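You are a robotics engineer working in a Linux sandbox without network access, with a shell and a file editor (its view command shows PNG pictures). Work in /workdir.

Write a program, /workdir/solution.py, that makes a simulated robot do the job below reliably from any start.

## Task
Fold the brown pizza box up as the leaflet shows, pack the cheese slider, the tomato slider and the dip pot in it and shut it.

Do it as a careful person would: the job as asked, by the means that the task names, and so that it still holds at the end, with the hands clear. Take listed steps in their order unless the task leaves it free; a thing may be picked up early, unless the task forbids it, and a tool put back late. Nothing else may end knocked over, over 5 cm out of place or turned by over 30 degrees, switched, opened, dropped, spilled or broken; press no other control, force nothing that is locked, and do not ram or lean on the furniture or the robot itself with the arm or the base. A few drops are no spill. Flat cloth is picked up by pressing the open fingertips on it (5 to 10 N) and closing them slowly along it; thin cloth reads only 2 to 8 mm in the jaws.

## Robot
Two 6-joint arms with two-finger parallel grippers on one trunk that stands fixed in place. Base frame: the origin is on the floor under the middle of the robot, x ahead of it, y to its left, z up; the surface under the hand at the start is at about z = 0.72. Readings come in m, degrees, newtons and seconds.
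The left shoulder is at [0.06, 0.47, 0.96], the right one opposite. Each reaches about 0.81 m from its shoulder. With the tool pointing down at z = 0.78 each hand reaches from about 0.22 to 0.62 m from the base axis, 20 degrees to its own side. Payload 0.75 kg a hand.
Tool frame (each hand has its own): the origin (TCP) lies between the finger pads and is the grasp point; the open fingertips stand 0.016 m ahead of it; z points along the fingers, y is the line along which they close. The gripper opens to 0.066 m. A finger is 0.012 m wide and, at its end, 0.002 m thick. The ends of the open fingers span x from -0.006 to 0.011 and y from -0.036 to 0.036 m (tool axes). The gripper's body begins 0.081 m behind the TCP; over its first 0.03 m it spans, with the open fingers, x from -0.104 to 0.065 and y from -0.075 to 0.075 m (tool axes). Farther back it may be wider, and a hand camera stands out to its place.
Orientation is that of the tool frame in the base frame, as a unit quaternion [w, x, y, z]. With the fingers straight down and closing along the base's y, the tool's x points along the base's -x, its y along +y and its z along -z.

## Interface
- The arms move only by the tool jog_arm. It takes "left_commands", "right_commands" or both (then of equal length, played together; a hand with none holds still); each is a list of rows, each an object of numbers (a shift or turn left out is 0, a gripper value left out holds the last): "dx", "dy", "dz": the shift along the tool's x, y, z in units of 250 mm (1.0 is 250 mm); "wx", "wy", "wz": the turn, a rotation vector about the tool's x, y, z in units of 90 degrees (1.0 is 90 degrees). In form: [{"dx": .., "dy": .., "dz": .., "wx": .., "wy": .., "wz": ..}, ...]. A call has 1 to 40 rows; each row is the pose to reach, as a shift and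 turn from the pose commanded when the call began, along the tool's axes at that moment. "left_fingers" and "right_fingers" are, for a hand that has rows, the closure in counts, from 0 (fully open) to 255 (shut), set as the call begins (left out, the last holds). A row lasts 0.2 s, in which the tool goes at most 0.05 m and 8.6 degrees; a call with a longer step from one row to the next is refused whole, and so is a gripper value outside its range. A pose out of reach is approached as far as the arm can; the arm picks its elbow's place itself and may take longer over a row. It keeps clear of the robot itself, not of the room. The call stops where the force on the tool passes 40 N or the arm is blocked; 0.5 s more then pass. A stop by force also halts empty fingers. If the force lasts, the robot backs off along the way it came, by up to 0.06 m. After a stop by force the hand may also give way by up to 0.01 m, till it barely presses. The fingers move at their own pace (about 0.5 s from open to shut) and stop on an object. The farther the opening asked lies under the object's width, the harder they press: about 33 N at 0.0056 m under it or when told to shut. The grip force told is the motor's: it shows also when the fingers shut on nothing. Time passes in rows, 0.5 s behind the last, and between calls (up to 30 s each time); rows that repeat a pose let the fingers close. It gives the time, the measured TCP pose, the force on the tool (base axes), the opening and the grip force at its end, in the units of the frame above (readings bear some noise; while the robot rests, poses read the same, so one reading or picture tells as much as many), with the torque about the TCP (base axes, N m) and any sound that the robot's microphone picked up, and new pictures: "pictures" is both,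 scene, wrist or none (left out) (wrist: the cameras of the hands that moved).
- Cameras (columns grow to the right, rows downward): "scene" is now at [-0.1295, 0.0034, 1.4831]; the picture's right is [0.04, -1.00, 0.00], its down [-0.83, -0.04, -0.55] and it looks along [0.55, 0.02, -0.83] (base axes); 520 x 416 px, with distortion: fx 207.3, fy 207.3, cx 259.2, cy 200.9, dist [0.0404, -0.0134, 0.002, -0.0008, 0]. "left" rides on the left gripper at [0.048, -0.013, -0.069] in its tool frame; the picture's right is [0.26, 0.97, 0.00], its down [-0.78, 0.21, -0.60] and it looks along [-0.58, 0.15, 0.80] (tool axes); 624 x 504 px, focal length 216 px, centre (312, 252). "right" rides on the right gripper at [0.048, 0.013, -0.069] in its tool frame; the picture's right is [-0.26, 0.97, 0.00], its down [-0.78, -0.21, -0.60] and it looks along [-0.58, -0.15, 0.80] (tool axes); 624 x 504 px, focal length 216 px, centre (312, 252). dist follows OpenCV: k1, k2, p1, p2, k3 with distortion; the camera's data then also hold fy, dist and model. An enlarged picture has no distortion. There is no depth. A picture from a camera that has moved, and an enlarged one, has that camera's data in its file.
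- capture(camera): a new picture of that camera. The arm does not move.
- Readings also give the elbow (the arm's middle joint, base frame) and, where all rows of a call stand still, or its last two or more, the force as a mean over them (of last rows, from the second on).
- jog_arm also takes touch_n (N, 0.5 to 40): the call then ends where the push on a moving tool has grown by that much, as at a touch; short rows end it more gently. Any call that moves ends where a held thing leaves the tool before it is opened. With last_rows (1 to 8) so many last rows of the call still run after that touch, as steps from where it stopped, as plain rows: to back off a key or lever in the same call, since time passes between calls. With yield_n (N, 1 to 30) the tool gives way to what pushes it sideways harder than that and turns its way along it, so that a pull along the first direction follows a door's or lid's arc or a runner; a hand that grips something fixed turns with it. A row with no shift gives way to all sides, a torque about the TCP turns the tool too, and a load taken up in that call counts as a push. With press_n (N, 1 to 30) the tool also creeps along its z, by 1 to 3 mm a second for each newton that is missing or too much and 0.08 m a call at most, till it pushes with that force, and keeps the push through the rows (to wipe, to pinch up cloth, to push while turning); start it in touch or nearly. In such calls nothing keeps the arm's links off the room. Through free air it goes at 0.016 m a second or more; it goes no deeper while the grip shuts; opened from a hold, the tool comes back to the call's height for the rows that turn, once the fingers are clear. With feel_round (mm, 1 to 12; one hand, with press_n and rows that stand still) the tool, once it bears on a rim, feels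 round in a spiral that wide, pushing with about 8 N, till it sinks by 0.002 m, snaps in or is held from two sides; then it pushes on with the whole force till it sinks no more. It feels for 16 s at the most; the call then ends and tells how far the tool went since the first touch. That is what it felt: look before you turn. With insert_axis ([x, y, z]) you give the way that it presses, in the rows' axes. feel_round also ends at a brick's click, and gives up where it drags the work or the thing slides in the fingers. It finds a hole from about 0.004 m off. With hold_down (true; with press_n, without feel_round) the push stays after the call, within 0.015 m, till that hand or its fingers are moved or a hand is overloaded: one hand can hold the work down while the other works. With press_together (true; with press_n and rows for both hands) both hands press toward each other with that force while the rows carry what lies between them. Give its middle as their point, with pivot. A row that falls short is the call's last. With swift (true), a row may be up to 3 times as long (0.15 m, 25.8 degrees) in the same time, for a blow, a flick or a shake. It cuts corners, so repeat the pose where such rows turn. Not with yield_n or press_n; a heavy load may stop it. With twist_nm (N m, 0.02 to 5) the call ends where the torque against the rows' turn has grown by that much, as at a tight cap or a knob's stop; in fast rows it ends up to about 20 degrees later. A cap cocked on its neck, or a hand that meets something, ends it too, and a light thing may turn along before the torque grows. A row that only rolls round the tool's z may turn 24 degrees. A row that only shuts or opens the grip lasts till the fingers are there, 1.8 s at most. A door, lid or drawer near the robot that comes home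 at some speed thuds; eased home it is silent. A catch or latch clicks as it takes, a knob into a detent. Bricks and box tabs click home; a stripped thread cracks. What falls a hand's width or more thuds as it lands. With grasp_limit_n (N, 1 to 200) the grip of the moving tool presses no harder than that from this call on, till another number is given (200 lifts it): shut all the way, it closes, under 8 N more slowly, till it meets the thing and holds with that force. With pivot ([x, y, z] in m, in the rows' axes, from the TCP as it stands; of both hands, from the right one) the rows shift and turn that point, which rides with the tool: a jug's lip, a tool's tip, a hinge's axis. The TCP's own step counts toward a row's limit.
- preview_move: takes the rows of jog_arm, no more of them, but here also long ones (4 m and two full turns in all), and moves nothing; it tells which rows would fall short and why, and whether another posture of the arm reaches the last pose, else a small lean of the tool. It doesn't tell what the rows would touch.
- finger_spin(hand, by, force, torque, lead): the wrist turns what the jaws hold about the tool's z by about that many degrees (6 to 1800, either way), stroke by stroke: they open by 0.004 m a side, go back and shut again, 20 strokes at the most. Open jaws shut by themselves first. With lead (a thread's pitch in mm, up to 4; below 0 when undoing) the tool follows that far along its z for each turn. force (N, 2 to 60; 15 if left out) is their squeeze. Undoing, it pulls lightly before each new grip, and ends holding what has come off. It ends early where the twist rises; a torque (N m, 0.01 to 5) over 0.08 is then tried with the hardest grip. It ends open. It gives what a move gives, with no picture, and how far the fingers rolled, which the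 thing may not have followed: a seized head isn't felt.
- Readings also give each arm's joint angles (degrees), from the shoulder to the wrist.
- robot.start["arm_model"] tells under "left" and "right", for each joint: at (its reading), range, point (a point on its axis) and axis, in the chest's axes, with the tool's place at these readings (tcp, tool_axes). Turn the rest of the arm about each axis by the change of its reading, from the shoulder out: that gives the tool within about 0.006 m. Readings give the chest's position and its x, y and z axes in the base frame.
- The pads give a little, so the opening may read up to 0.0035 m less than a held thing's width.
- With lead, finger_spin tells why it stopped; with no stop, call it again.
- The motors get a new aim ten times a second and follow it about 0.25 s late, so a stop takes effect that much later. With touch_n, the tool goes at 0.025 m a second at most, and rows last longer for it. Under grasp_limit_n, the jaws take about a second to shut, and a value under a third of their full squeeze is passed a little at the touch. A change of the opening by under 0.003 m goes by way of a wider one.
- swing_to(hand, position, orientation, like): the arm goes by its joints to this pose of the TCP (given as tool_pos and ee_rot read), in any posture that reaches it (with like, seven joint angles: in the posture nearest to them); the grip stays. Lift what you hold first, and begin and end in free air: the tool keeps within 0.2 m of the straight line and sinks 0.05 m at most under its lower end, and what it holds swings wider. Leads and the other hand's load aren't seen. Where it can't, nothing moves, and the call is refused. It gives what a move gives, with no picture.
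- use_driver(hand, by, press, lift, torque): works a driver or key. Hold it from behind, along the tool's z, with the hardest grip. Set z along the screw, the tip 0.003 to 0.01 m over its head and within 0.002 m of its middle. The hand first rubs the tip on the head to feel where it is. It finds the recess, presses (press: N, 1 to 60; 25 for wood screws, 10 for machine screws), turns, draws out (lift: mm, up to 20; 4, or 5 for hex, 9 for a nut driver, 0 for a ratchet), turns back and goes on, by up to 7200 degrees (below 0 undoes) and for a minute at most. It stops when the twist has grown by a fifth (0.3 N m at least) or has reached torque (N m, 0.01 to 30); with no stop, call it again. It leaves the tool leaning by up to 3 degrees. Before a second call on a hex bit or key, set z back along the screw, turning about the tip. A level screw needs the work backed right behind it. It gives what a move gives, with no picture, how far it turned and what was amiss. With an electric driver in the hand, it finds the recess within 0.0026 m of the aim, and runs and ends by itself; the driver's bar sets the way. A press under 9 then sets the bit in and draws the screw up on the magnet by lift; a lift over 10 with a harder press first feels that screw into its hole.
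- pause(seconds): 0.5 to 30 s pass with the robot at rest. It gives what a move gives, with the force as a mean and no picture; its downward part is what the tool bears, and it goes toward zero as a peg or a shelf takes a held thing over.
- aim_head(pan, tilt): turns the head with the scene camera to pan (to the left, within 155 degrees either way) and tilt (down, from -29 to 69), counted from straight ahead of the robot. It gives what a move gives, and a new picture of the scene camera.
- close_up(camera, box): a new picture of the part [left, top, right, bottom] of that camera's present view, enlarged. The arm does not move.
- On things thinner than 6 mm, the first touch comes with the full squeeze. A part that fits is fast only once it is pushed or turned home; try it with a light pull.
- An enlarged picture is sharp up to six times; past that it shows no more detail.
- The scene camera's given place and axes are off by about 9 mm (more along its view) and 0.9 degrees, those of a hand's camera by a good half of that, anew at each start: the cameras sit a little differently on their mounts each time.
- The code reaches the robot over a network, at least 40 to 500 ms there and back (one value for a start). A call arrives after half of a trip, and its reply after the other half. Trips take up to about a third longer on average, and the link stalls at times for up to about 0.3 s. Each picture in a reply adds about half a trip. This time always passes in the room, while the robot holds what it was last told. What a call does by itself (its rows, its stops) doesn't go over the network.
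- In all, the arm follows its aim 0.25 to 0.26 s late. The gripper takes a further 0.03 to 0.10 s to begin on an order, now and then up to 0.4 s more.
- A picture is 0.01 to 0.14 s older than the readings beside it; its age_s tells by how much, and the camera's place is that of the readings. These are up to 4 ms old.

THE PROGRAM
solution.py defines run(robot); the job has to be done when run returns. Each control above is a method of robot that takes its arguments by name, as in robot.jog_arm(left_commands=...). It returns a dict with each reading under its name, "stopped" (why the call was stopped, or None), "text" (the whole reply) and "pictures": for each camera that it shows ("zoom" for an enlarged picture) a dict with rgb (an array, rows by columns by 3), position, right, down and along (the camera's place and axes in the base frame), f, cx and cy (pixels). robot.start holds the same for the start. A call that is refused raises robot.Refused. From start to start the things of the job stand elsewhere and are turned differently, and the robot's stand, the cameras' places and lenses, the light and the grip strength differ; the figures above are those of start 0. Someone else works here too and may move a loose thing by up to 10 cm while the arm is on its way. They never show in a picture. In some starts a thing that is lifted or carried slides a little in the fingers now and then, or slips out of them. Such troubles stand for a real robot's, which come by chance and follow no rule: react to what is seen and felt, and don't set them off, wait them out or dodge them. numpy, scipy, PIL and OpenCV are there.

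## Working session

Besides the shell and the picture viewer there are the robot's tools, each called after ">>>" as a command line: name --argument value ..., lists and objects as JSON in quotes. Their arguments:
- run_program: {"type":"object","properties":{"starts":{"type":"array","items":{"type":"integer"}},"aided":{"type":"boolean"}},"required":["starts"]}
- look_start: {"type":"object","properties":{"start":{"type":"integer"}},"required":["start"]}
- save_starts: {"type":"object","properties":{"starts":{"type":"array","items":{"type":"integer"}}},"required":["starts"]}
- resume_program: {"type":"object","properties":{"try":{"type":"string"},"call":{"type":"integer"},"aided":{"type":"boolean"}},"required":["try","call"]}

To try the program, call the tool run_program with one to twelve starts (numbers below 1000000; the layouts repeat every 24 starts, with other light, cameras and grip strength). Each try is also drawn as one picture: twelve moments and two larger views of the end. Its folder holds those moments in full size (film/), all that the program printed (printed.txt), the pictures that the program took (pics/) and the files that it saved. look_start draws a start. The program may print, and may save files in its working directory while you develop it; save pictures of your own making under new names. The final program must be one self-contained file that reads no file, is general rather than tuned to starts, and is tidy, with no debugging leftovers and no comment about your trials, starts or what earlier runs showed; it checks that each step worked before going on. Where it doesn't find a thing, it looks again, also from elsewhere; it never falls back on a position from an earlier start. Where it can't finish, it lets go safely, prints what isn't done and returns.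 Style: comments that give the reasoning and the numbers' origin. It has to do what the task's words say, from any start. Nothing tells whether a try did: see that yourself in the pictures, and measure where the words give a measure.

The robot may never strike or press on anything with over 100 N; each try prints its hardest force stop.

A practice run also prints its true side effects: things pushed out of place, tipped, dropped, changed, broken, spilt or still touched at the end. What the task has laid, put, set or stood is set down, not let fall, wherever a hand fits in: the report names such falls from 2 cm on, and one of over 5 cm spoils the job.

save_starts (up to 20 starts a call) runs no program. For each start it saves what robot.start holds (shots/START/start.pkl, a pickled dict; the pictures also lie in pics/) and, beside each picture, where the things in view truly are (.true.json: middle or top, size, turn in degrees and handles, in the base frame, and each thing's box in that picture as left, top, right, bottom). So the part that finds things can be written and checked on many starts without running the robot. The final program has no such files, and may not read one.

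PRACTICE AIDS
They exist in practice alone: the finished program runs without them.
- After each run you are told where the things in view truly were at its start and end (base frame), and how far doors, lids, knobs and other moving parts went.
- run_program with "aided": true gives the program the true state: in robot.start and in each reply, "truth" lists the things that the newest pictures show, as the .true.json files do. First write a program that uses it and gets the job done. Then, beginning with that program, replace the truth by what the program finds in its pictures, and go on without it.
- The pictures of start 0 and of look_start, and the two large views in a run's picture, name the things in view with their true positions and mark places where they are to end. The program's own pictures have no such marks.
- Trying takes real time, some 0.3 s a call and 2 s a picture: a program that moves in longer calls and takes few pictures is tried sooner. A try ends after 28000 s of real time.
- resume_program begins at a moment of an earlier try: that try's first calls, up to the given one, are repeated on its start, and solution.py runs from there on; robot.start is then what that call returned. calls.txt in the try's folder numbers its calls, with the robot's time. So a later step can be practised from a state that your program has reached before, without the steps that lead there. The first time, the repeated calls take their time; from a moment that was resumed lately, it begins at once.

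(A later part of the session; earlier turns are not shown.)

```bash
cd /workdir; for d in runs/051_*; do echo "== $d"; cut -c1-220 $d/log.txt | grep -v "^ *\(File\|~\|\^\)"; done
```

```text
== runs/051_start0
39 calibration 0.7682306387789711
39 cal [306 -239 52] off truth [-0.3  6.4  0.7] leaflet [12 4 -0] offsets [0 1 -0 3 3 2] [1 -0 0 1 -1 1]
40    survey ['[-6 1]', '[-8 -0]', '[-5 11]'] [] [np.float64(0.69), np.float64(0.96), np.float64(0.86)] red [0.3100000023841858, 0.0, 0.0] tray ('[-6 2]', 1)
40 STATE cal t=87
45    L [0.85] [306 -239 52] b  | err [-0.6  0.4 -0.1] 
49    spot cheese slider [-4 4] [np.float64(0.93), np.float64(0.97), np.float64(0.92)]
52    spot tomato slider [-5 3] [np.float64(0.95), np.float64(0.96), np.float64(0.96)]
55    spot dip pot [-4 6] [np.float64(0.95), np.float64(0.66), np.float64(0.97)]
55 END t=120 cpu 14
== runs/051_start10
39 calibration 0.8308605341246291
39 cal [422 -234 29] off truth [9.5 5.8 0.4] leaflet [8 -1 -0] offsets [0 -0 1 0 -0 -0] [0 0 -0 1 -2 1]
40    survey ['[-5 -1]', '[-6 -3]', '[-9 6]'] [] [np.float64(0.76), np.float64(0.92), np.float64(0.78)] red [0.23999999463558197, 0.0, 0.009999999776482582] tray ('[-7 0]', 2)
40 STATE cal t=89
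45    L [0.89] [422 -234 29] b  | err [-1.2  0.   0.1] 
49    spot cheese slider [-4 1] [np.float64(0.97), np.float64(0.93), np.float64(0.87)]
52    spot tomato slider [-6 3] [np.float64(0.97), np.float64(0.86), np.float64(0.8)]
55    spot dip pot [-5 -0] [np.float64(0.86), np.float64(0.68), np.float64(0.97)]
55 END t=116 cpu 14
== runs/051_start13
39 calibration 0.8185614849187935
39 cal [403 -177 37] off truth [-2.3  1.5  0.1] leaflet [1 -2 -0] offsets [-1 0 -0 2 1 2] [1 -0 1 -3 -1 -3]
40    survey ['[-5 -1]', '[-6 -1]', '[-3 7]'] [] [np.float64(0.65), np.float64(0.91), np.float64(0.86)] red [0.25999999046325684, 0.0, 0.009999999776482582] tray ('[-5 -0]', 0)
40 STATE cal t=93
45    L [0.87] [403 -177 37] b  | err [-1.  -1.1  0.1] 
49    spot cheese slider [-2 -0] [np.float64(0.97), np.float64(0.89), np.float64(0.79)]
52    spot tomato slider [1 -4] [np.float64(0.97), np.float64(0.81), np.float64(0.56)]
55    spot dip pot [-1 -0] [np.float64(0.34), np.float64(0.34), np.float64(0.35)]
55 END t=131 cpu 15
== runs/051_start17
39 calibration 0.8387470997679815
39 cal [289 -237 13] off truth [ 4.9 -1.1 -0.3] leaflet [9 -5 -0] offsets [-1 -0 0 2 -3 2] [-1 -0 1 1 -1 -1]
40    survey ['[1 -0]', '[4 0]', '[7 -5]'] [] [np.float64(0.7), np.float64(0.96), np.float64(0.95)] red [0.23999999463558197, 0.0, 0.0] tray ('[-0 -0]', 0)
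40 STATE cal t=78
45    L [0.87] [289 -237 13] b  | err [ 0.  -0.2 -0.1] 
49    spot cheese slider [6 -6] [np.float64(0.97), np.float64(0.82), np.float64(0.55)]
52    spot tomato slider [2 -3] [np.float64(0.97), np.float64(0.81), np.float64(0.77)]
55    spot dip pot [1 -1] [np.float64(0.62), np.float64(0.53), np.float64(0.9)]
55 END t=106 cpu 13
== runs/051_start18
39 calibration 0.8214285714285714
39 cal [353 -180 20] off truth [ 0.3 -1.8 -0. ] leaflet [4 -6 -0] offsets [-1 0 -0 3 -2 -1] [1 1 -1 -3 0 1]
40    survey ['[-3 -3]', '[-4 -2]', '[-3 7]'] [] [np.float64(0.92), np.float64(0.88), np.float64(0.84)] red [0.30000001192092896, 0.0, 0.0] tray ('[-5 -4]', 1)
40 STATE cal t=83
45    L [0.83] [353 -180 20] b  | err [-0.7 -0.2  0. ] 
49    spot cheese slider [7 -4] [np.float64(0.97), np.float64(0.79), np.float64(0.76)]
52    spot tomato slider [1 -1] [np.float64(0.97), np.float64(0.97), np.float64(0.97)]
55    spot dip pot [3 -0] [np.float64(0.47), np.float64(0.4), np.float64(0.43)]
55 END t=114 cpu 13
== runs/051_start19
39 calibration 0.8492462311557789
39 cal [361 -225 11] off truth [ 8.7  0.6 -0. ] leaflet [2 -6 -0] offsets [0 -0 1 -0 -3 5] [0 0 -1 -0 -2 4]
40    survey ['[-0 -0]', '[1 -0]', '[1 8]'] [] [np.float64(0.68), np.float64(0.96), np.float64(0.91)] red [0.27000001072883606, 0.0, 0.019999999552965164] tray ('[-3 1]', 0)
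40 STATE cal t=74
45    L [0.89] [361 -225 11] b  | err [-0.5  0.3 -0. ] 
49    spot cheese slider [1 -3] [np.float64(0.97), np.float64(0.86), np.float64(0.77)]
52    spot tomato slider [-0 -1] [np.float64(0.97), np.float64(0.95), np.float64(0.8)]
55    spot dip pot [1 -2] [np.float64(0.71), np.float64(0.67), np.float64(0.96)]
55 END t=101 cpu 13
== runs/051_start22
20 | right hand out of reach, approached as far as the arm can: row 24 (row 24: the arm would meet the robot's body; short by 0.011 m and 5.0 degrees)
63 calibration 0.8254665203073546
63 cal [280 -224 41] off truth [-6.5 -6.1 -1.1] leaflet [-6 -12 -0] offsets [0 0 0 -3 -2 -0] [-1 -0 1 -2 3 3]
64    survey ['[4 -5]', '[4 -8]', '[8 -12]'] [] [np.float64(0.78), np.float64(0.94), np.float64(0.9)] red [0.27000001072883606, 0.0, 0.009999999776482582] tray ('[3 -6]', -1)
64 STATE cal t=114
69    L [0.84] [280 -224 41] b  | err [ 0.1 -1.2  0.5] 
73    spot cheese slider [6 -3] [np.float64(0.97), np.float64(0.97), np.float64(0.81)]
76    spot tomato slider [3 -3] [np.float64(0.97), np.float64(0.91), np.float64(0.92)]
79    spot dip pot [4 -1] [np.float64(0.7), np.float64(0.89), np.float64(0.93)]
79 END t=140 cpu 16
== runs/051_start23
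39 calibration 0.8366383380547686
39 cal [353 -230 45] off truth [-1.9 -1.2 -0.4] leaflet [4 -3 -0] offsets [0 0 -0 -1 1 -1] [0 0 0 -2 1 -6]
40    survey ['[-3 -2]', '[-2 -3]', '[-7 4]'] [] [np.float64(0.72), np.float64(0.95), np.float64(0.86)] red [0.25, 0.0, 0.009999999776482582] tray ('[-2 -4]', 0)
40 STATE cal t=86
45    L [0.89] [353 -230 45] b  | err [-0.2 -0.1 -0.1] 
49    spot cheese slider [-2 -2] [np.float64(0.97), np.float64(0.83), np.float64(0.68)]
53    spot tomato slider [-4 -3] [np.float64(0.91), np.float64(0.87), np.float64(0.82)]
56    spot dip pot [-1 -2] [np.float64(0.95), np.float64(0.52), np.float64(0.79)]
56 END t=120 cpu 14
== runs/051_start3
39 calibration 0.8628691983122363
39 cal [339 -150 20] off truth [5.4 0.6 0.2] leaflet [2 -16 -0] offsets [1 -0 0 -0 -0 3] [1 0 -0 -1 -1 -2]
40    survey ['[-4 0]', '[-4 -1]', '[-7 10]'] [] [np.float64(0.59), np.float64(0.95), np.float64(0.73)] red [0.20999999344348907, 0.0, 0.009999999776482582] tray ('[-5 -1]', 1)
40 STATE cal t=81
45    L [0.85] [339 -150 20] b  | err [ 0.2 -0.2  0.1] 
49    spot cheese slider [-3 2] [np.float64(0.97), np.float64(0.75), np.float64(0.71)]
52    spot tomato slider [-2 1] [np.float64(0.97), np.float64(0.97), np.float64(0.96)]
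55    spot dip pot [-1 3] [np.float64(0.97), np.float64(0.69), np.float64(0.97)]
55 END t=108 cpu 13
== runs/051_start7
40 calibration 0.8407224958949097
40 cal [333 -236 50] off truth [-4.5  2.5 -0.8] leaflet [-7 -7 -0] offsets [-1 0 1 2 -1 -2] [-0 -0 -0 2 2 -1]
41    survey ['[1 -2]', '[1 -4]', '[1 5]'] [] [np.float64(0.76), np.float64(0.97), np.float64(0.95)] red [0.28999999165534973, 0.0, 0.009999999776482582] tray ('[1 -4]', -1)
41 STATE cal t=88
46    L [0.89] [333 -236 50] b  | err [-0.3 -0.7  0. ] 
50    spot cheese slider [-1 -1] [np.float64(0.93), np.float64(0.79), np.float64(0.79)]
53    spot tomato slider [0 -2] [np.float64(0.97), np.float64(0.97), np.float64(0.89)]
57    spot dip pot [-2 -2] [np.float64(0.79), np.float64(0.72), np.float64(0.94)]
57 END t=121 cpu 12
== runs/051_start8
39 calibration 0.8634361233480177
39 cal [373 -167 23] off truth [ 7.4 -2.5  0. ] leaflet [12 -4 -0] offsets [1 -0 -0 -3 -2 1] [0 0 -0 -2 -1 -1]
40    survey ['[-3 -1]', '[-2 -0]', '[-2 -10]'] [] [np.float64(0.77), np.float64(0.93), np.float64(0.82)] red [0.25, 0.0, 0.009999999776482582] tray ('[-5 -2]', 0)
40 STATE cal t=83
45    L [0.94] [373 -167 23] b  | err [-2.1 -0.7  0.1] 
49    spot cheese slider [0 -4] [np.float64(0.81), np.float64(0.59), np.float64(0.62)]
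52    spot tomato slider [0 -1] [np.float64(0.85), np.float64(0.71), np.float64(0.69)]
52 Traceback (most recent call last):
    try: test(d)
    plan=max(d.grips(d.things[name].t,FULL_GAP,name),key=lambda p:p.score)
ValueError: max() iterable argument is empty

52 END t=114 cpu 13
== runs/051_start9
39 calibration 0.7810650887573964
39 cal [320 -221 43] off truth [ 5.1  4.1 -0.4] leaflet [8 -2 -0] offsets [2 -0 0 -4 1 5] [-1 0 -0 3 -1 -2]
40    survey ['[0 -3]', '[0 -4]', '[-0 -3]'] [] [np.float64(0.73), np.float64(0.95), np.float64(0.9)] red [0.3400000035762787, 0.0, 0.009999999776482582] tray ('[-1 -5]', 0)
40 STATE cal t=82
45    L [0.84] [320 -221 43] b  | err [-0.2 -0.7 -0. ] 
49    spot cheese slider [-2 -4] [np.float64(0.97), np.float64(0.97), np.float64(0.84)]
52    spot tomato slider [-6 -1] [np.float64(0.97), np.float64(0.97), np.float64(0.97)]
55    spot dip pot [-4 -2] [np.float64(0.83), np.float64(0.91), np.float64(0.97)]
55 END t=113 cpu 13
```

```bash
cd /workdir; wc -l src/*.py dev/*.py; cat src/a_head.py src/b_box.py
```

```text
   120 src/a_head.py
    99 src/b_box.py
   138 src/c_arm.py
   262 src/d_motion.py
   532 src/e_vision.py
   611 src/f_fold.py
   241 src/g_pack.py
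    16 src/z_run.py
     9 dev/build.py
    19 dev/cal1.py
    38 dev/cal2.py
    32 dev/cal3.py
   225 dev/core1.py
   246 dev/core2.py
    42 dev/crash.py
    41 dev/dry.py
    13 dev/e1.py
    31 dev/e2.py
    21 dev/e3.py
    20 dev/e4.py
    17 dev/e5.py
    33 dev/e6.py
    21 dev/e7.py
    22 dev/e8.py
    15 dev/feas.py
    58 dev/fing.py
    40 dev/fit0.py
    14 dev/fr.py
    18 dev/geo1.py
    21 dev/geo2.py
    22 dev/geo3.py
   135 dev/harness.py
    40 dev/kin.py
    21 dev/lay.py
    55 dev/lib0.py
    14 dev/load.py
    12 dev/mk.py
    13 dev/mont.py
     7 dev/rec.py
    24 dev/shot.py
    16 dev/stiff.py
    13 dev/t1.py
     8 dev/t2.py
    13 dev/t3.py
     5 dev/t4.py
    23 dev/v1.py
    17 dev/vis0.py
  3453 total
"""Fold the pizza box, pack it and shut it.

Lengths are in mm, forces in N; hinge angles and leans are in degrees, joint angles in radians.
"""
import heapq
import itertools
import re
from collections import namedtuple
from functools import cached_property

import cv2
import numpy as np
from scipy.ndimage import map_coordinates
from scipy.spatial.transform import Rotation

TABLE = 720.0
UP = np.array([0.0, 0.0, 1.0])
NO_FORCE = np.zeros(3)


class GiveUp(Exception):
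    """A step cannot be finished."""


class Miss(Exception):
    """One attempt at a step went wrong."""


# ---------------------------------------------------------------- geometry

def norm(v):
    return np.linalg.norm(v, axis=-1)


def unit(v):
    v = np.asarray(v, float)
    return v / norm(v)[..., None]


def cos(degrees):
    return np.cos(np.radians(degrees))


def sin(degrees):
    return np.sin(np.radians(degrees))


def rot(axis, angle):
    """Rotations about the x, y or z axis (0, 1, 2) by any array of angles."""
    R = np.zeros(np.shape(angle) + (3, 3))
    i, j = (axis + 1) % 3, (axis + 2) % 3
    R[..., axis, axis] = 1
    R[..., i, i] = R[..., j, j] = np.cos(angle)
    R[..., j, i] = np.sin(angle)
    R[..., i, j] = -np.sin(angle)
    return R


def turn(vector):
    return cv2.Rodrigues(np.asarray(vector, float))[0]


def about(axis, degrees):
    """Rotations about a unit vector by any array of angles."""
    K = np.cross(np.eye(3), axis)
    return np.eye(3) + np.multiply.outer(sin(degrees), K) + np.multiply.outer(1 - cos(degrees), K @ K)


def turn_vector(R):
    return Rotation.from_matrix(R).as_rotvec()


def frame(z, y):
    """Axes with this z, and with y as near to the given one as it can be."""
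    z = unit(z)
    y = unit(y - z * np.sum(y * z, axis=-1, keepdims=True))
    return np.stack([np.cross(y, z), y, z], axis=-1)


def polygon_sides(corners):
    """Outward normals and offsets of a convex polygon's sides."""
    run = np.roll(corners, -1, axis=0) - corners
    normals = unit(np.c_[run[:, 1], -run[:, 0]])
    normals *= np.sign(np.sum(normals * (corners - corners.mean(0)), axis=1))[:, None]
    return normals, np.sum(normals * corners, axis=1)


class Slab:
    """A convex polygon with a thickness, lying on the x-y plane of the axes R at t."""

    def __init__(self, corners, thickness, R=np.eye(3), t=np.zeros(3), sides=None):
        self.corners, self.thickness, self.R, self.t = np.asarray(corners, float), thickness, R, t
        self.normals, self.offsets = sides or polygon_sides(self.corners)

    def world(self, points):
        return np.asarray(points, float) @ self.R.T + self.t

    def distance(self, points, sideways=False):
        """Negative inside: how far it is to the nearest face, or to the nearest side."""
        p = (points - self.t) @ self.R
        aside = (p[..., :2] @ self.normals.T - self.offsets).max(-1)
        above = abs(p[..., 2] - self.thickness / 2) - self.thickness / 2
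        outside = np.hypot(np.maximum(aside, 0), np.maximum(above, 0))
        return np.where(outside > 0, outside, aside if sideways else np.maximum(aside, above))

    def range_along(self, eye, rays):
        """How far each ray from the eye goes before it enters the slab; inf for a miss."""
        normals = np.r_[np.c_[self.normals, 0 * self.offsets], [UP, -UP]]
        room = np.r_[self.offsets, self.thickness, 0] - normals @ ((eye - self.t) @ self.R)
        rate = rays @ self.R @ normals.T
        crossing = room / np.where(abs(rate) < 1e-9, 1e-9, rate)
        enters = np.where(rate <= -1e-9, crossing, 0).max(-1)
        leaves = np.where(rate > -1e-9, crossing, np.inf).min(-1)
        return np.where(enters < leaves, enters, np.inf)


def rectangle(x0, x1, y0, y1):
    return [(x0, y0), (x1, y0), (x1, y1), (x0, y1)]


# ---------------------------------------------------------------- the box
# The flat blank, measured in pictures of it: u runs from the middle of the base to the front wall,
# v to the left of that. A '+' or '-' in a panel's name is the sign of its v.

CARD = 3.0
Panel = namedtuple('Panel', 'parent hinge outward reach corners')


def mirrored(half):
    return half + [(u, -v) for u, v in reversed(half)]


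def make_panels():
    panels = {
        'base': Panel(None, None, None, 0, rectangle(-91.7, 91.5, -96.5, 96.5)),
        'front wall': Panel('base', (91.5, 0), (1, 0), 55.0, rectangle(91.5, 146.5, -98, 98)),
        'wall top': Panel('front wall', (146.5, 0), (1, 0), 6.8, rectangle(146.5, 153.3, -94, 94)),
        'inner wall': Panel('wall top', (153.3, 0), (1, 0), 51.5, rectangle(153.3, 204.8, -94, 94)),
        'back wall': Panel('base', (-91.7, 0), (-1, 0), 55.2, rectangle(-146.9, -91.7, -98, 98)),
        'lid': Panel('back wall', (-146.9, 0), (-1, 0), 172.9, rectangle(-319.8, -146.9, -92, 92)),
        'flap': Panel('lid', (-319.8, 0), (-1, 0), 47.2, mirrored([(-319.8, 88), (-367, 78)])),
    }
    for s, tag in ((1, '+'), (-1, '-')):
        panels['side' + tag] = Panel('base', (0, s * 96.5), (0, s), 55.2,
                                     rectangle(-88.2, 88.2, s * 96.5, s * 151.7))
        for e, end in ((1, 'front'), (-1, 'back')):
            ear = [(88.2, 99), (147, 99), (147, 140), (129, 150.2), (88.2, 150.2)]
            panels[f'{end} ear{tag}'] = Panel('side' + tag, (e * 88.2, s * 124.6), (e, 0), 58.8,
                                              [(e * u, s * v) for u, v in ear])
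        wing = [(-150, 92), (-158, 108), (-172, 121), (-204, 135.6), (-292, 135.6), (-312, 92)]
        panels['wing' + tag] = Panel('lid', (-248, s * 92), (0, s), 43.6, [(u, s * v) for u, v in wing])
    return panels


PANELS = make_panels()
SIDES = {name: polygon_sides(np.array(p.corners, float)) for name, p in PANELS.items()}


class Crease(namedtuple('Crease', 'middle out up along')):
    """A crease in the room: its panel starts out along 'out' and folds toward 'up'."""

    def radial(self, angle):
        return self.out * cos(angle) + self.up * sin(angle)

    def normal(self, angle):
        return self.radial(angle + 90)

    def point(self, angle, radius, along=0.0):
        """A point on the panel's outer face."""
        return self.middle + self.radial(angle) * radius - self.normal(angle) * CARD / 2 + self.along * along


class Box:
    """Where the box is: x, y and heading of the blank, the panel that lies on the table, all hinge angles.

    While it is carried, 'tip' turns all of it nose down about the back wall's foot.
    """

    def __init__(self, place, ground='base', angles=None, tip=0.0):
        self.place = np.array(place, float)
        self.ground = ground
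        self.angles = dict.fromkeys(PANELS, 0.0) | (angles or {})
        flat = {'base': (np.eye(3), np.zeros(3))}
        for name, panel in PANELS.items():
            if panel.parent:
                hinge = np.r_[panel.hinge, CARD / 2]
                fold = turn(np.array([panel.outward[1], -panel.outward[0], 0]) * np.radians(self.angles[name]))
                R, t = flat[panel.parent]
                flat[name] = R @ fold, t + R @ (hinge - fold @ hinge)
        heading, foot = rot(2, np.radians(self.place[2])), np.r_[PANELS['back wall'].hinge, CARD / 2]
        tipped = heading @ rot(1, np.radians(tip))
        R0 = tipped @ flat[ground][0].T
        t0 = np.r_[self.place[:2], TABLE] + (heading - tipped) @ foot - R0 @ flat[ground][1]
        self.slabs = {name: Slab(PANELS[name].corners, CARD, R0 @ R, t0 + R0 @ t, SIDES[name])
                      for name, (R, t) in flat.items()}

    def folded(self, angles):
        return Box(self.place, self.ground, self.angles | angles)

    def moved(self, place):
        return Box(place, self.ground, self.angles)

    def at(self, u, v, height=CARD, panel=None):
        return self.slabs[panel or self.ground].world([u, v, height])

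    def axes(self, panel=None):
        """The u, v and inward directions of a panel."""
        return self.slabs[panel or self.ground].R.T

    def crease(self, name):
        panel = PANELS[name]
        parent = self.slabs[panel.parent]
        out, up = parent.R[:, :2] @ panel.outward, parent.R[:, 2]
        return Crease(parent.world(np.r_[panel.hinge, CARD / 2]), out, up, np.cross(up, out))

    def solids(self, *but):
        return [slab for name, slab in self.slabs.items() if name not in but]
```

```bash
cd /workdir; cat src/c_arm.py src/d_motion.py
```

```text
# ---------------------------------------------------------------- the arms
# Link lengths and joint ranges are those of robot.start['arm_model'].

UPPER_ARM = np.array([59.55, 0.0, 300.0])
FOREARM, HAND = 300.0, 199.7
TOOL_IN_WRIST = np.array([[0.0, 0, 1], [0, 1, 0], [-1, 0, 0]])
JOINT_AXES = (2, 1, 1, 0, 1, 0)
# The elbow is kept off full stretch and the wrist off straight, where small moves need big joint turns.
JOINT_RANGE = np.radians([[-170, 170], [-100, 68], [14, 172], [-170, 170], [12, 120], [-170, 170]])
TIP = np.array([3.3, 0.0, 15.5])     # between the fingers' ends, in the tool frame
FULL_GAP = 66.0

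# The joints are springs (N m a radian) with friction: a fixed part (N m) and a share of the load.
# Fitted to how far the readings trail the commands, free and pressing.
STIFFNESS = np.array([65.0, 270, 230, 45, 60, 15])
DRY_FRICTION = np.array([0.32, 0.1, 0.3, 0.08, 0.08, 0.07])
LOAD_FRICTION = 0.36

# The hand as balls (x, y, z, radius) in the tool frame: rail, both cameras, motor and wrist.
HAND_BALLS = np.array(
    [(x, y, -86, 16) for x in (-21, 9) for y in (-60, -36, -12, 12, 36, 60)]
    + [(53, 13, -83, 15), (53, -13, -83, 15), (34, 0, -92, 16), (-58, 0, -106, 22), (-88, 0, -117, 31),
       (0, 22, -120, 30), (0, -22, -120, 30), (0, 0, -160, 35), (0, 0, -200, 36)], float)
# One finger likewise, y counted from its end's inner face; the first ball is the part that does the touching.
FINGER_BALLS = np.array([(2.7, 3, 8, 5), (1.7, 6.5, -5, 8), (0.6, 10, -19, 11), (-0.5, 14, -34, 14),
                         (12, 17.5, -44, 12), (-14, 17.5, -44, 12), (-1.6, 17, -62, 16)], float)
FINGER_COUNT = 2 * len(FINGER_BALLS)
RADII = np.r_[np.repeat(FINGER_BALLS[:, 3], 2), HAND_BALLS[:, 3], [32] * 6, [40] * 4]

# The plate that carries both shoulders overhangs the table, lower than the box's walls stand; measured in pictures.
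PLATE = Slab(rectangle(-250, 170, -600, 600), 73, t=np.array([0, 0, 760.0]))
TABLE_TOP = Slab(rectangle(-2000, 2000, -2000, 2000), 500, t=np.array([0, 0, TABLE - 500]))

Way = namedtuple('Way', 'tip R force step', defaults=(NO_FORCE, 10.0))


def chain(shoulder, q):
    """For any array of postures: joint axes, points on them, the tip and the tool's axes."""
    R = np.broadcast_to(np.eye(3), q.shape[:-1] + (3, 3))
    p = np.broadcast_to(shoulder, q.shape[:-1] + (3,))
    axes, points = [], []
    links = {1: UPPER_ARM, 2: np.array([FOREARM, 0, 0]), 5: np.array([HAND, 0, 0])}
    for j, axis in enumerate(JOINT_AXES):
        axes.append(R[..., axis])
        points.append(p)
        R = R @ rot(axis, q[..., j] - (np.pi / 2 if j == 2 else 0))
        if j in links:
            p = p + R @ links[j]
    R = R @ TOOL_IN_WRIST
    return np.stack(axes, -2), np.stack(points, -2), p + R @ TIP, R


def finger_counts(gap):
    """Closure counts for an opening; the linkage is slightly curved."""
    return int(round(np.interp(gap, [0, 24, 45, FULL_GAP], [255, 160, 80, 0])))


class Arm:
    """One arm. Postures are true joint angles: the readings plus the offsets found by calibration."""

    def __init__(self, name):
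        side = 1 if name == 'left' else -1
        self.name = name
        self.shoulder = np.array([60.0, 470.0 * side, 960.0])
        self.signs = np.array([-1, 1, 1, -1, 1, -1]) if side > 0 else np.ones(6)
        self.offsets = np.zeros(6)
        self.q = self.read = self.sent = self.mount = None     # aim, reading, last command, camera place
        self.sliding = np.zeros(6)                             # which way each joint's friction was last taken up
        self.force = NO_FORCE
        self.gap, self.holding = FULL_GAP, False

    def pose(self, q=None):
        return chain(self.shoulder, self.q if q is None else q)[2:]

    def measured(self):
        return self.read + self.offsets

    def solve(self, tip, R):
        """The elbow-up, wrist-down posture for any array of poses; nan where out of reach."""
        wrist_R = R @ TOOL_IN_WRIST.T
        w = tip - R @ TIP - wrist_R[..., 0] * HAND - self.shoulder
        r, d = np.hypot(w[..., 0], w[..., 1]), norm(w)
        upper, crank = norm(UPPER_ARM), np.arctan2(UPPER_ARM[0], UPPER_ARM[2])
        c = (upper ** 2 + d ** 2 - FOREARM ** 2) / (2 * upper * d)
        raised = np.pi / 2 - np.arctan2(w[..., 2], r) - np.arccos(np.where(abs(c) < 1, c, np.nan))
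        q0, q1 = np.arctan2(w[..., 1], w[..., 0]), raised - crank
        q2 = np.arctan2(r - upper * np.sin(raised), w[..., 2] - upper * np.cos(raised)) % (2 * np.pi) - q1
        M = np.swapaxes(rot(2, q0) @ rot(1, q1 + q2 - np.pi / 2), -1, -2) @ wrist_R
        return np.stack([q0, q1, q2, np.arctan2(M[..., 1, 0], -M[..., 2, 0]),
                         np.arccos(np.clip(M[..., 0, 0], -1, 1)), np.arctan2(M[..., 0, 1], M[..., 0, 2])], -1)

    def balls(self, q=None, gap=None):
        """Centres of the balls that cover fingers, hand, forearm and upper arm."""
        _, points, tip, R = chain(self.shoulder, self.q if q is None else q)
        fingers = np.repeat(FINGER_BALLS[:, :3], 2, axis=0)
        fingers[:, 1] += (self.gap if gap is None else gap) / 2
        fingers[1::2, 1] *= -1
        hand = (np.r_[fingers, HAND_BALLS[:, :3]] - TIP) @ np.swapaxes(R, -1, -2) + tip[..., None, :]
        shoulder, elbow, wrist = (points[..., j, None, :] for j in (1, 2, 4))
        return np.concatenate([hand, wrist + (elbow - wrist) * np.linspace(1 / 6, 1, 6)[:, None],
                               elbow + (shoulder - elbow) * np.linspace(0.15, 0.6, 4)[:, None]], -2)

    def command_for(self, q, force):
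        """The TCP pose to command so that the soft joints come to rest at q, pushing with that force."""
        axes, points, tip, R = chain(self.shoulder, q)
        elbow, wrist = points[2], points[4]
        masses = ((1, 0.8, points[1] + (elbow - points[1]) * 0.7), (2, 0.8, elbow + (wrist - elbow) * 0.55),
                  (4, 0.4, wrist + (tip - wrist) * 0.23), (5, 0.6, tip + R @ [-18, 0, -115]))
        weight = sum(np.cross(axes, (at - points) / 1000) @ UP * 9.81 * kg * (np.arange(6) <= last)
                     for last, kg, at in masses)
        push = np.cross(axes, (tip - points) / 1000) @ force
        friction = DRY_FRICTION + LOAD_FRICTION * abs(weight + push)
        # What the robot's own weight compensation leaves over grows with the shoulder's load.
        load = -weight[1]
        sag = np.radians([0, -0.15 * (load - 6), 0.08 * (load - 7), 0.3, -0.1 * (load - 7), -0.2])
        tip, R = self.pose(q - self.offsets + sag + (push + friction * self.sliding) / STIFFNESS)
        return tip - R @ TIP, R


def joint_room(q):
    """Degrees left to the nearest end of a joint's range."""
    room = np.degrees(np.minimum(q - JOINT_RANGE[:, 0], JOINT_RANGE[:, 1] - q).min(-1))
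    return np.nan_to_num(room, nan=-99)


def clearance(balls, solids, skip=0):
    """Least distance from the balls, but for the first 'skip', to any of the solids."""
    least = np.full(balls.shape[:-2], 999.0)
    for solid in solids:
        least = np.minimum(least, (solid.distance(balls[..., skip:, :]) - RADII[skip:]).min(-1))
    return least


def arm_to_arm(a, b):
    squares = (a ** 2).sum(-1)[..., :, None] + (b ** 2).sum(-1)[..., None, :] - 2 * a @ np.swapaxes(b, -1, -2)
    return (np.sqrt(np.maximum(squares, 0)) - RADII[:, None] - RADII).min((-1, -2))


# ---------------------------------------------------------------- moving

Plan = namedtuple('Plan', 'score arm R index tips q balls')


def tilted(toward, lean, side, roll=0.0):
    """Tool axes with the wrist leaning 'toward' and to the left of that; at roll 0 the jaws close that way."""
    across = np.cross(UP, toward)
    z = -unit(UP + np.multiply.outer(np.tan(np.radians(lean)), toward)
              + np.multiply.outer(np.tan(np.radians(side)), across))
    return frame(z, np.cross(z, across)) @ rot(2, np.radians(roll))


def resting_height(R):
    """How far above a level surface the middle of the tilted 10 x 4 mm tip is when it touches."""
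    return 4.9 * abs(R[..., 2, 0]) + 2 * abs(R[..., 2, 1])


class Mover:
    """Plays paths on the robot and finds paths that keep clear of the room and the other arm."""

    def __init__(self, robot):
        self.robot = robot
        self.left, self.right = self.arms = Arm('left'), Arm('right')
        self.rng = np.random.default_rng(0)
        self.box = None
        self.things = {}        # everything on the table but the box, as slabs
        self.heard = ''
        self.take(robot.start)
        for arm in self.arms:
            arm.q, arm.sent = arm.measured(), self.tool_reading(arm)

    def other(self, arm):
        return self.right if arm is self.left else self.left

    def tool_reading(self, arm):
        w, x, y, z = self.reply[arm.name + '_ee_rot']
        return np.array(self.reply[arm.name + '_tool_pos']) * 1000, Rotation.from_quat([x, y, z, w]).as_matrix()

    def opening(self, arm):
        return self.reply[arm.name + '_finger_gap'] * 1000

    def take(self, reply):
        """Note a reply. Joint readings are rounded to 0.1 degrees, so the finer tool reading sharpens them."""
        self.reply = reply
        self.heard += reply['text']
        for arm in self.arms:
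            q = np.radians(np.delete(reply[arm.name + '_joint angles'], 2)) * arm.signs
            p, R = self.tool_reading(arm)
            axes, points, tip, R_joints = chain(arm.shoulder, q)
            tcp = tip - R_joints @ TIP
            rates = np.r_[np.cross(axes, tcp - points).T / 0.1, axes.T / 0.0012, np.eye(6) / 0.0005]
            misses = np.r_[(p - tcp) / 0.1, turn_vector(R @ R_joints.T) / 0.0012, np.zeros(6)]
            arm.read = q + np.linalg.lstsq(rates, misses, rcond=None)[0]
        return reply

    def play(self, paths, gaps=None, **options):
        """Run lists of (posture, force), one row each, on one or both arms."""
        count = max(len(path) for path in paths.values())
        poses = {}
        for arm, path in paths.items():
            poses[arm] = []
            for q, force in path + path[-1:] * (count - len(path)):
                axes, points, tip, _ = chain(arm.shoulder, q)
                # Friction acts against the way each joint goes; a growing push sinks in by 0.25 mm a newton.
                sink = 0.25 * force * max(1 - norm(arm.force) / max(norm(force), 1e-6), 0)
                shift = q - arm.q + np.linalg.solve(np.c_[np.cross(axes, tip - points), axes].T, np.r_[sink, 0, 0, 0])
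                arm.sliding = np.clip(arm.sliding + shift / np.radians(0.08), -1, 1)
                arm.q, arm.force = q, force
                poses[arm].append(arm.command_for(q, force))
        for arm, gap in (gaps or {}).items():
            arm.gap = gap
            options[arm.name + '_fingers'] = finger_counts(gap)
        slides = 0
        while poses[arm]:
            poses = {arm: seq[1:] for arm, seq in self.legal_rows(poses).items()}
            for arm, seq in poses.items():
                p0, R0 = arm.sent
                options[arm.name + '_commands'] = [
                    dict(zip(('dx', 'dy', 'dz', 'wx', 'wy', 'wz'),
                             np.r_[(p - p0) @ R0 / 250, turn_vector(R0.T @ R) / (np.pi / 2)].tolist()))
                    for p, R in seq[:40]]
            try:
                stopped = self.take(self.robot.jog_arm(**options))['stopped']
            except self.robot.Refused as refusal:
                for arm in paths:
                    arm.force = NO_FORCE
                    arm.q = arm.measured()
                raise Miss(str(refusal)) from refusal
            for arm, seq in poses.items():
                arm.sent = self.tool_reading(arm) if stopped else seq[:40][-1]
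            # Open jaws that slide off a panel are taken for a lost hold; that is no reason to stop.
            slid = re.search(r'row (\d+) \((\w+) hand\): the held thing left', stopped or '')
            if stopped and not (slid and not getattr(self, slid[2]).holding):
                for arm in paths:
                    arm.q, arm.force = arm.measured(), NO_FORCE
                raise Miss(stopped)
            slides += bool(slid)
            poses = {arm: seq[int(slid[1]) - (slides < 4) if slid else 40:] for arm, seq in poses.items()}
            for arm in paths:
                if f'{arm.name} hand out of reach' in self.reply['text'] and not poses[arm] and (
                        norm(arm.pose(arm.measured())[0] - arm.pose()[0]) > 9 + norm(arm.force)):
                    self.settle(arm)
                    raise Miss(f'the {arm.name} hand fell short')

    @staticmethod
    def legal_rows(poses):
        """The last commanded pose and these, with more between where a row would pass 50 mm or 8.6 degrees."""
        rows = {arm: [arm.sent] for arm in poses}
        for goals in zip(*poses.values()):
            steps = [(seq[-1], p - seq[-1][0], turn_vector(seq[-1][1].T @ R))
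                     for seq, (p, R) in zip(rows.values(), goals)]
            parts = int(max(max(norm(d) / 48, np.degrees(norm(w)) / 8.4) for _, d, w in steps)) + 1
            for seq, ((p, R), d, w) in zip(rows.values(), steps):
                seq += [(p + d * i / parts, R @ turn(w * i / parts)) for i in range(1, parts + 1)]
        return rows

    def straight(self, arm, ways):
        """Rows that take the tip through the ways in straight lines."""
        (tip, R), force, rows = arm.pose(), arm.force, []
        for way in ways:
            w = turn_vector(R.T @ way.R)
            count = max(1, int(np.ceil(max(norm(way.tip - tip) / way.step, np.degrees(norm(w)) / 6,
                                           norm(way.force - force) / 6) - 1e-6)))
            for f in np.arange(1, count + 1) / count:
                q = arm.solve(tip + (way.tip - tip) * f, R @ turn(w * f))
                if joint_room(q) < -9 or abs(q - (rows[-1][0] if rows else arm.q)).max() > 1:
                    raise Miss(f'the {arm.name} arm cannot follow its path')
                rows.append((q, force + (way.force - force) * f))
            tip, R, force = way.tip, way.R, way.force
        return rows

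    def move(self, arm, *ways, gap=None, rest=0, **options):
        """Move one hand. If the other presses on the box, it leans against half of the sideways push."""
        rows = self.straight(arm, ways or [Way(*arm.pose(), arm.force)])
        paths = {arm: rows + rows[-1:] * rest}
        holder = self.other(arm)
        if holder.force[2] < 0 and any(force.any() for _, force in rows):
            paths[holder] = [(holder.q, np.r_[-force[:2] / 2, holder.force[2]]) for _, force in rows]
        self.play(paths, None if gap is None else {arm: gap}, **options)

    def settle(self, arm):
        """In free air: put what the arm is off its aim into the next commands."""
        arm.q = arm.measured()
        arm.sent = arm.command_for(arm.q, arm.force)

    def room(self):
        return [PLATE, *self.things.values()]

    def rate(self, arm, R, tips, gap, boxes, touched=(), cost=0.0, keep=30):
        """The best of many strokes, whose tip passes tips[:, k] with axes R or R[:, k] while the box is boxes[k].

        The fingers may touch the named panels and come down to the table; all else should stay 25 mm off.
        """
        q = arm.solve(tips, R if R.ndim == 4 else R[:, None])
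        room = joint_room(q).min(1)
        smooth = abs(np.diff(q, axis=1, prepend=q[:, :1])).max((1, 2)) < 2.2
        index = np.flatnonzero((room > 0) & smooth)
        q, cost = q[index], np.broadcast_to(cost, len(R))[index]
        balls = arm.balls(q, gap)
        clear = np.minimum(clearance(balls, self.room()), clearance(balls, [TABLE_TOP], FINGER_COUNT)).min(1)
        near = clear < 40       # the robot refuses commands that meet its plate, and those lack the offsets
        clear[near] = np.minimum(clear[near], clearance(arm.balls(q[near] - arm.offsets, gap), [PLATE]).min(1) + 2)
        for k, box in enumerate(boxes):
            at = balls[:, min(k, q.shape[1] - 1)]
            clear = np.minimum(clear, clearance(at, box.solids(), FINGER_COUNT))
            clear = np.minimum(clear, clearance(at, box.solids(*touched), 2) + 10)
        score = (np.minimum(clear, 25) + 3 * np.minimum(clear - 10, 0) + 0.5 * np.minimum(room[index], 15)
                 - cost - 1.5 * abs(q[:, 0] - arm.q).max(1))
        return [Plan(score[i], arm, R[index[i]], index[i], tips[index[i]], q[i], balls[i])
                for i in np.argsort(-score)[:keep] if clear[i] > 3]

    @staticmethod
    def pair(first, second):
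        """The best two plans, one of each list, that also keep the arms apart: score and both plans."""
        best = -np.inf, None, None
        scores, balls = np.array([b.score for b in second]), np.array([b.balls for b in second], np.float32)
        for a in first if second else ():
            hopeful = np.flatnonzero(a.score + scores + 30 > best[0])
            if len(hopeful):
                apart = arm_to_arm(a.balls.astype(np.float32), balls[hopeful, :, None]).min((1, 2))
                total = a.score + scores[hopeful] + np.minimum(apart, 30) + 3 * np.minimum(apart - 15, 0)
                total[apart < 6] = -np.inf
                if total.max() > best[0]:
                    best = total.max(), a, second[hopeful[total.argmax()]]
        return best

    def free_space(self, arm, q, gap):
        balls = arm.balls(q, gap)
        solids = self.room() + [TABLE_TOP] + (self.box.solids() if self.box else [])
        return np.minimum(clearance(balls, solids), arm_to_arm(balls, self.other(arm).balls()) - 5)

    def route(self, arm, goal, gap):
        """Postures from here to the goal with straight, free joint moves between them; None if none is found."""
        nodes = [arm.q, goal]
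        for q in (arm.q, goal):
            tip, R = arm.pose(q)
            home = unit((arm.shoulder - tip) * [1, 1, 0])
            nodes += [arm.solve(tip + shift, R) for d in (25, 60, 130)
                      for shift in (UP * d, -R[:, 2] * d, (UP + home) * d)]
            spread = tip + UP * 130 + home * 60 + self.rng.normal(0, 70, (25, 3))
            nodes += list(arm.solve(spread, Rotation.from_rotvec(self.rng.normal(0, 0.3, (25, 3))).as_matrix() @ R))
        nodes = np.array(nodes[:2] + [q for q in nodes[2:] if joint_room(q) > 0])
        tips, space = arm.pose(nodes)[0], self.free_space(arm, nodes, gap)

        def length(i, j):
            return max(norm(tips[i] - tips[j]) / 45, np.degrees(abs(nodes[i] - nodes[j]).max()) / 8)

        def free(i, j):
            f = np.linspace(0, 1, int(3 * length(i, j)) + 3)
            wanted = np.minimum(20, np.minimum(space[i] + 12 * f * length(i, j) / 4,
                                               space[j] + 12 * (1 - f) * length(i, j) / 4) - 2)
            return (self.free_space(arm, nodes[i] + f[:, None] * (nodes[j] - nodes[i]), gap) > wanted).all()

        queue, done = [(0.0, 0.0, [0])], set()
        while queue:
            _, so_far, path = heapq.heappop(queue)
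            if path[-1] in done or (len(path) > 1 and not free(*path[-2:])):
                continue
            if path[-1] == 1:
                return nodes[path]
            done.add(path[-1])
            for j in range(len(nodes)):
                if j not in done and (j == 1 or space[j] > 15):
                    total = so_far + length(path[-1], j) + 1
                    heapq.heappush(queue, (total + length(j, 1), total, path + [j]))
        return None

    def fly(self, arm, tip, R, gap=None, **options):
        """Take a free hand to a pose, sending the other one out of the way if it has to."""
        goal = arm.solve(tip, R)
        if joint_room(goal) < -9:
            raise Miss(f'a place is out of reach of the {arm.name} arm')
        other, widest = self.other(arm), max(arm.gap, gap or 0)
        crowded = arm_to_arm(arm.balls(goal, widest), other.balls()) < 30 and not other.force.any()
        postures = None if crowded else self.route(arm, goal, widest)
        if postures is None and not other.force.any() and norm(other.pose()[0] - self.parking(other)) > 30:
            self.park(other)
        if postures is None:
            postures = self.route(arm, goal, widest)
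        if postures is None:
            raise Miss(f'no free way for the {arm.name} arm')
        rows = []
        for a, b in zip(postures, postures[1:]):
            tips, axes = arm.pose(a + np.linspace(0, 1, 11)[:, None] * (b - a))
            turns = np.degrees(norm(turn_vector(np.swapaxes(axes[:-1], 1, 2) @ axes[1:])))
            count = int(10 * max(norm(np.diff(tips, axis=0)).max() / 40, turns.max() / 7.5)) + 1
            rows += [(a + (b - a) * f, NO_FORCE) for f in np.r_[np.arange(1, count + 1) / count, 1]]
        self.play({arm: rows}, None if gap is None else {arm: gap}, **options)
        self.settle(arm)

    @staticmethod
    def parking(arm):
        """Well above the table and off to the arm's own side."""
        return np.array([300.0, arm.shoulder[1] * 0.75, 1060.0])

    def park(self, arm):
        R = tilted(np.array([0.0, 1.0, 0.0]), np.zeros(12), np.zeros(12), np.arange(12) * 30.0)
        tips = np.broadcast_to(self.parking(arm), (12, 1, 3))
        self.fly(arm, self.parking(arm), self.rate(arm, R, tips, arm.gap, [])[0].R)
```

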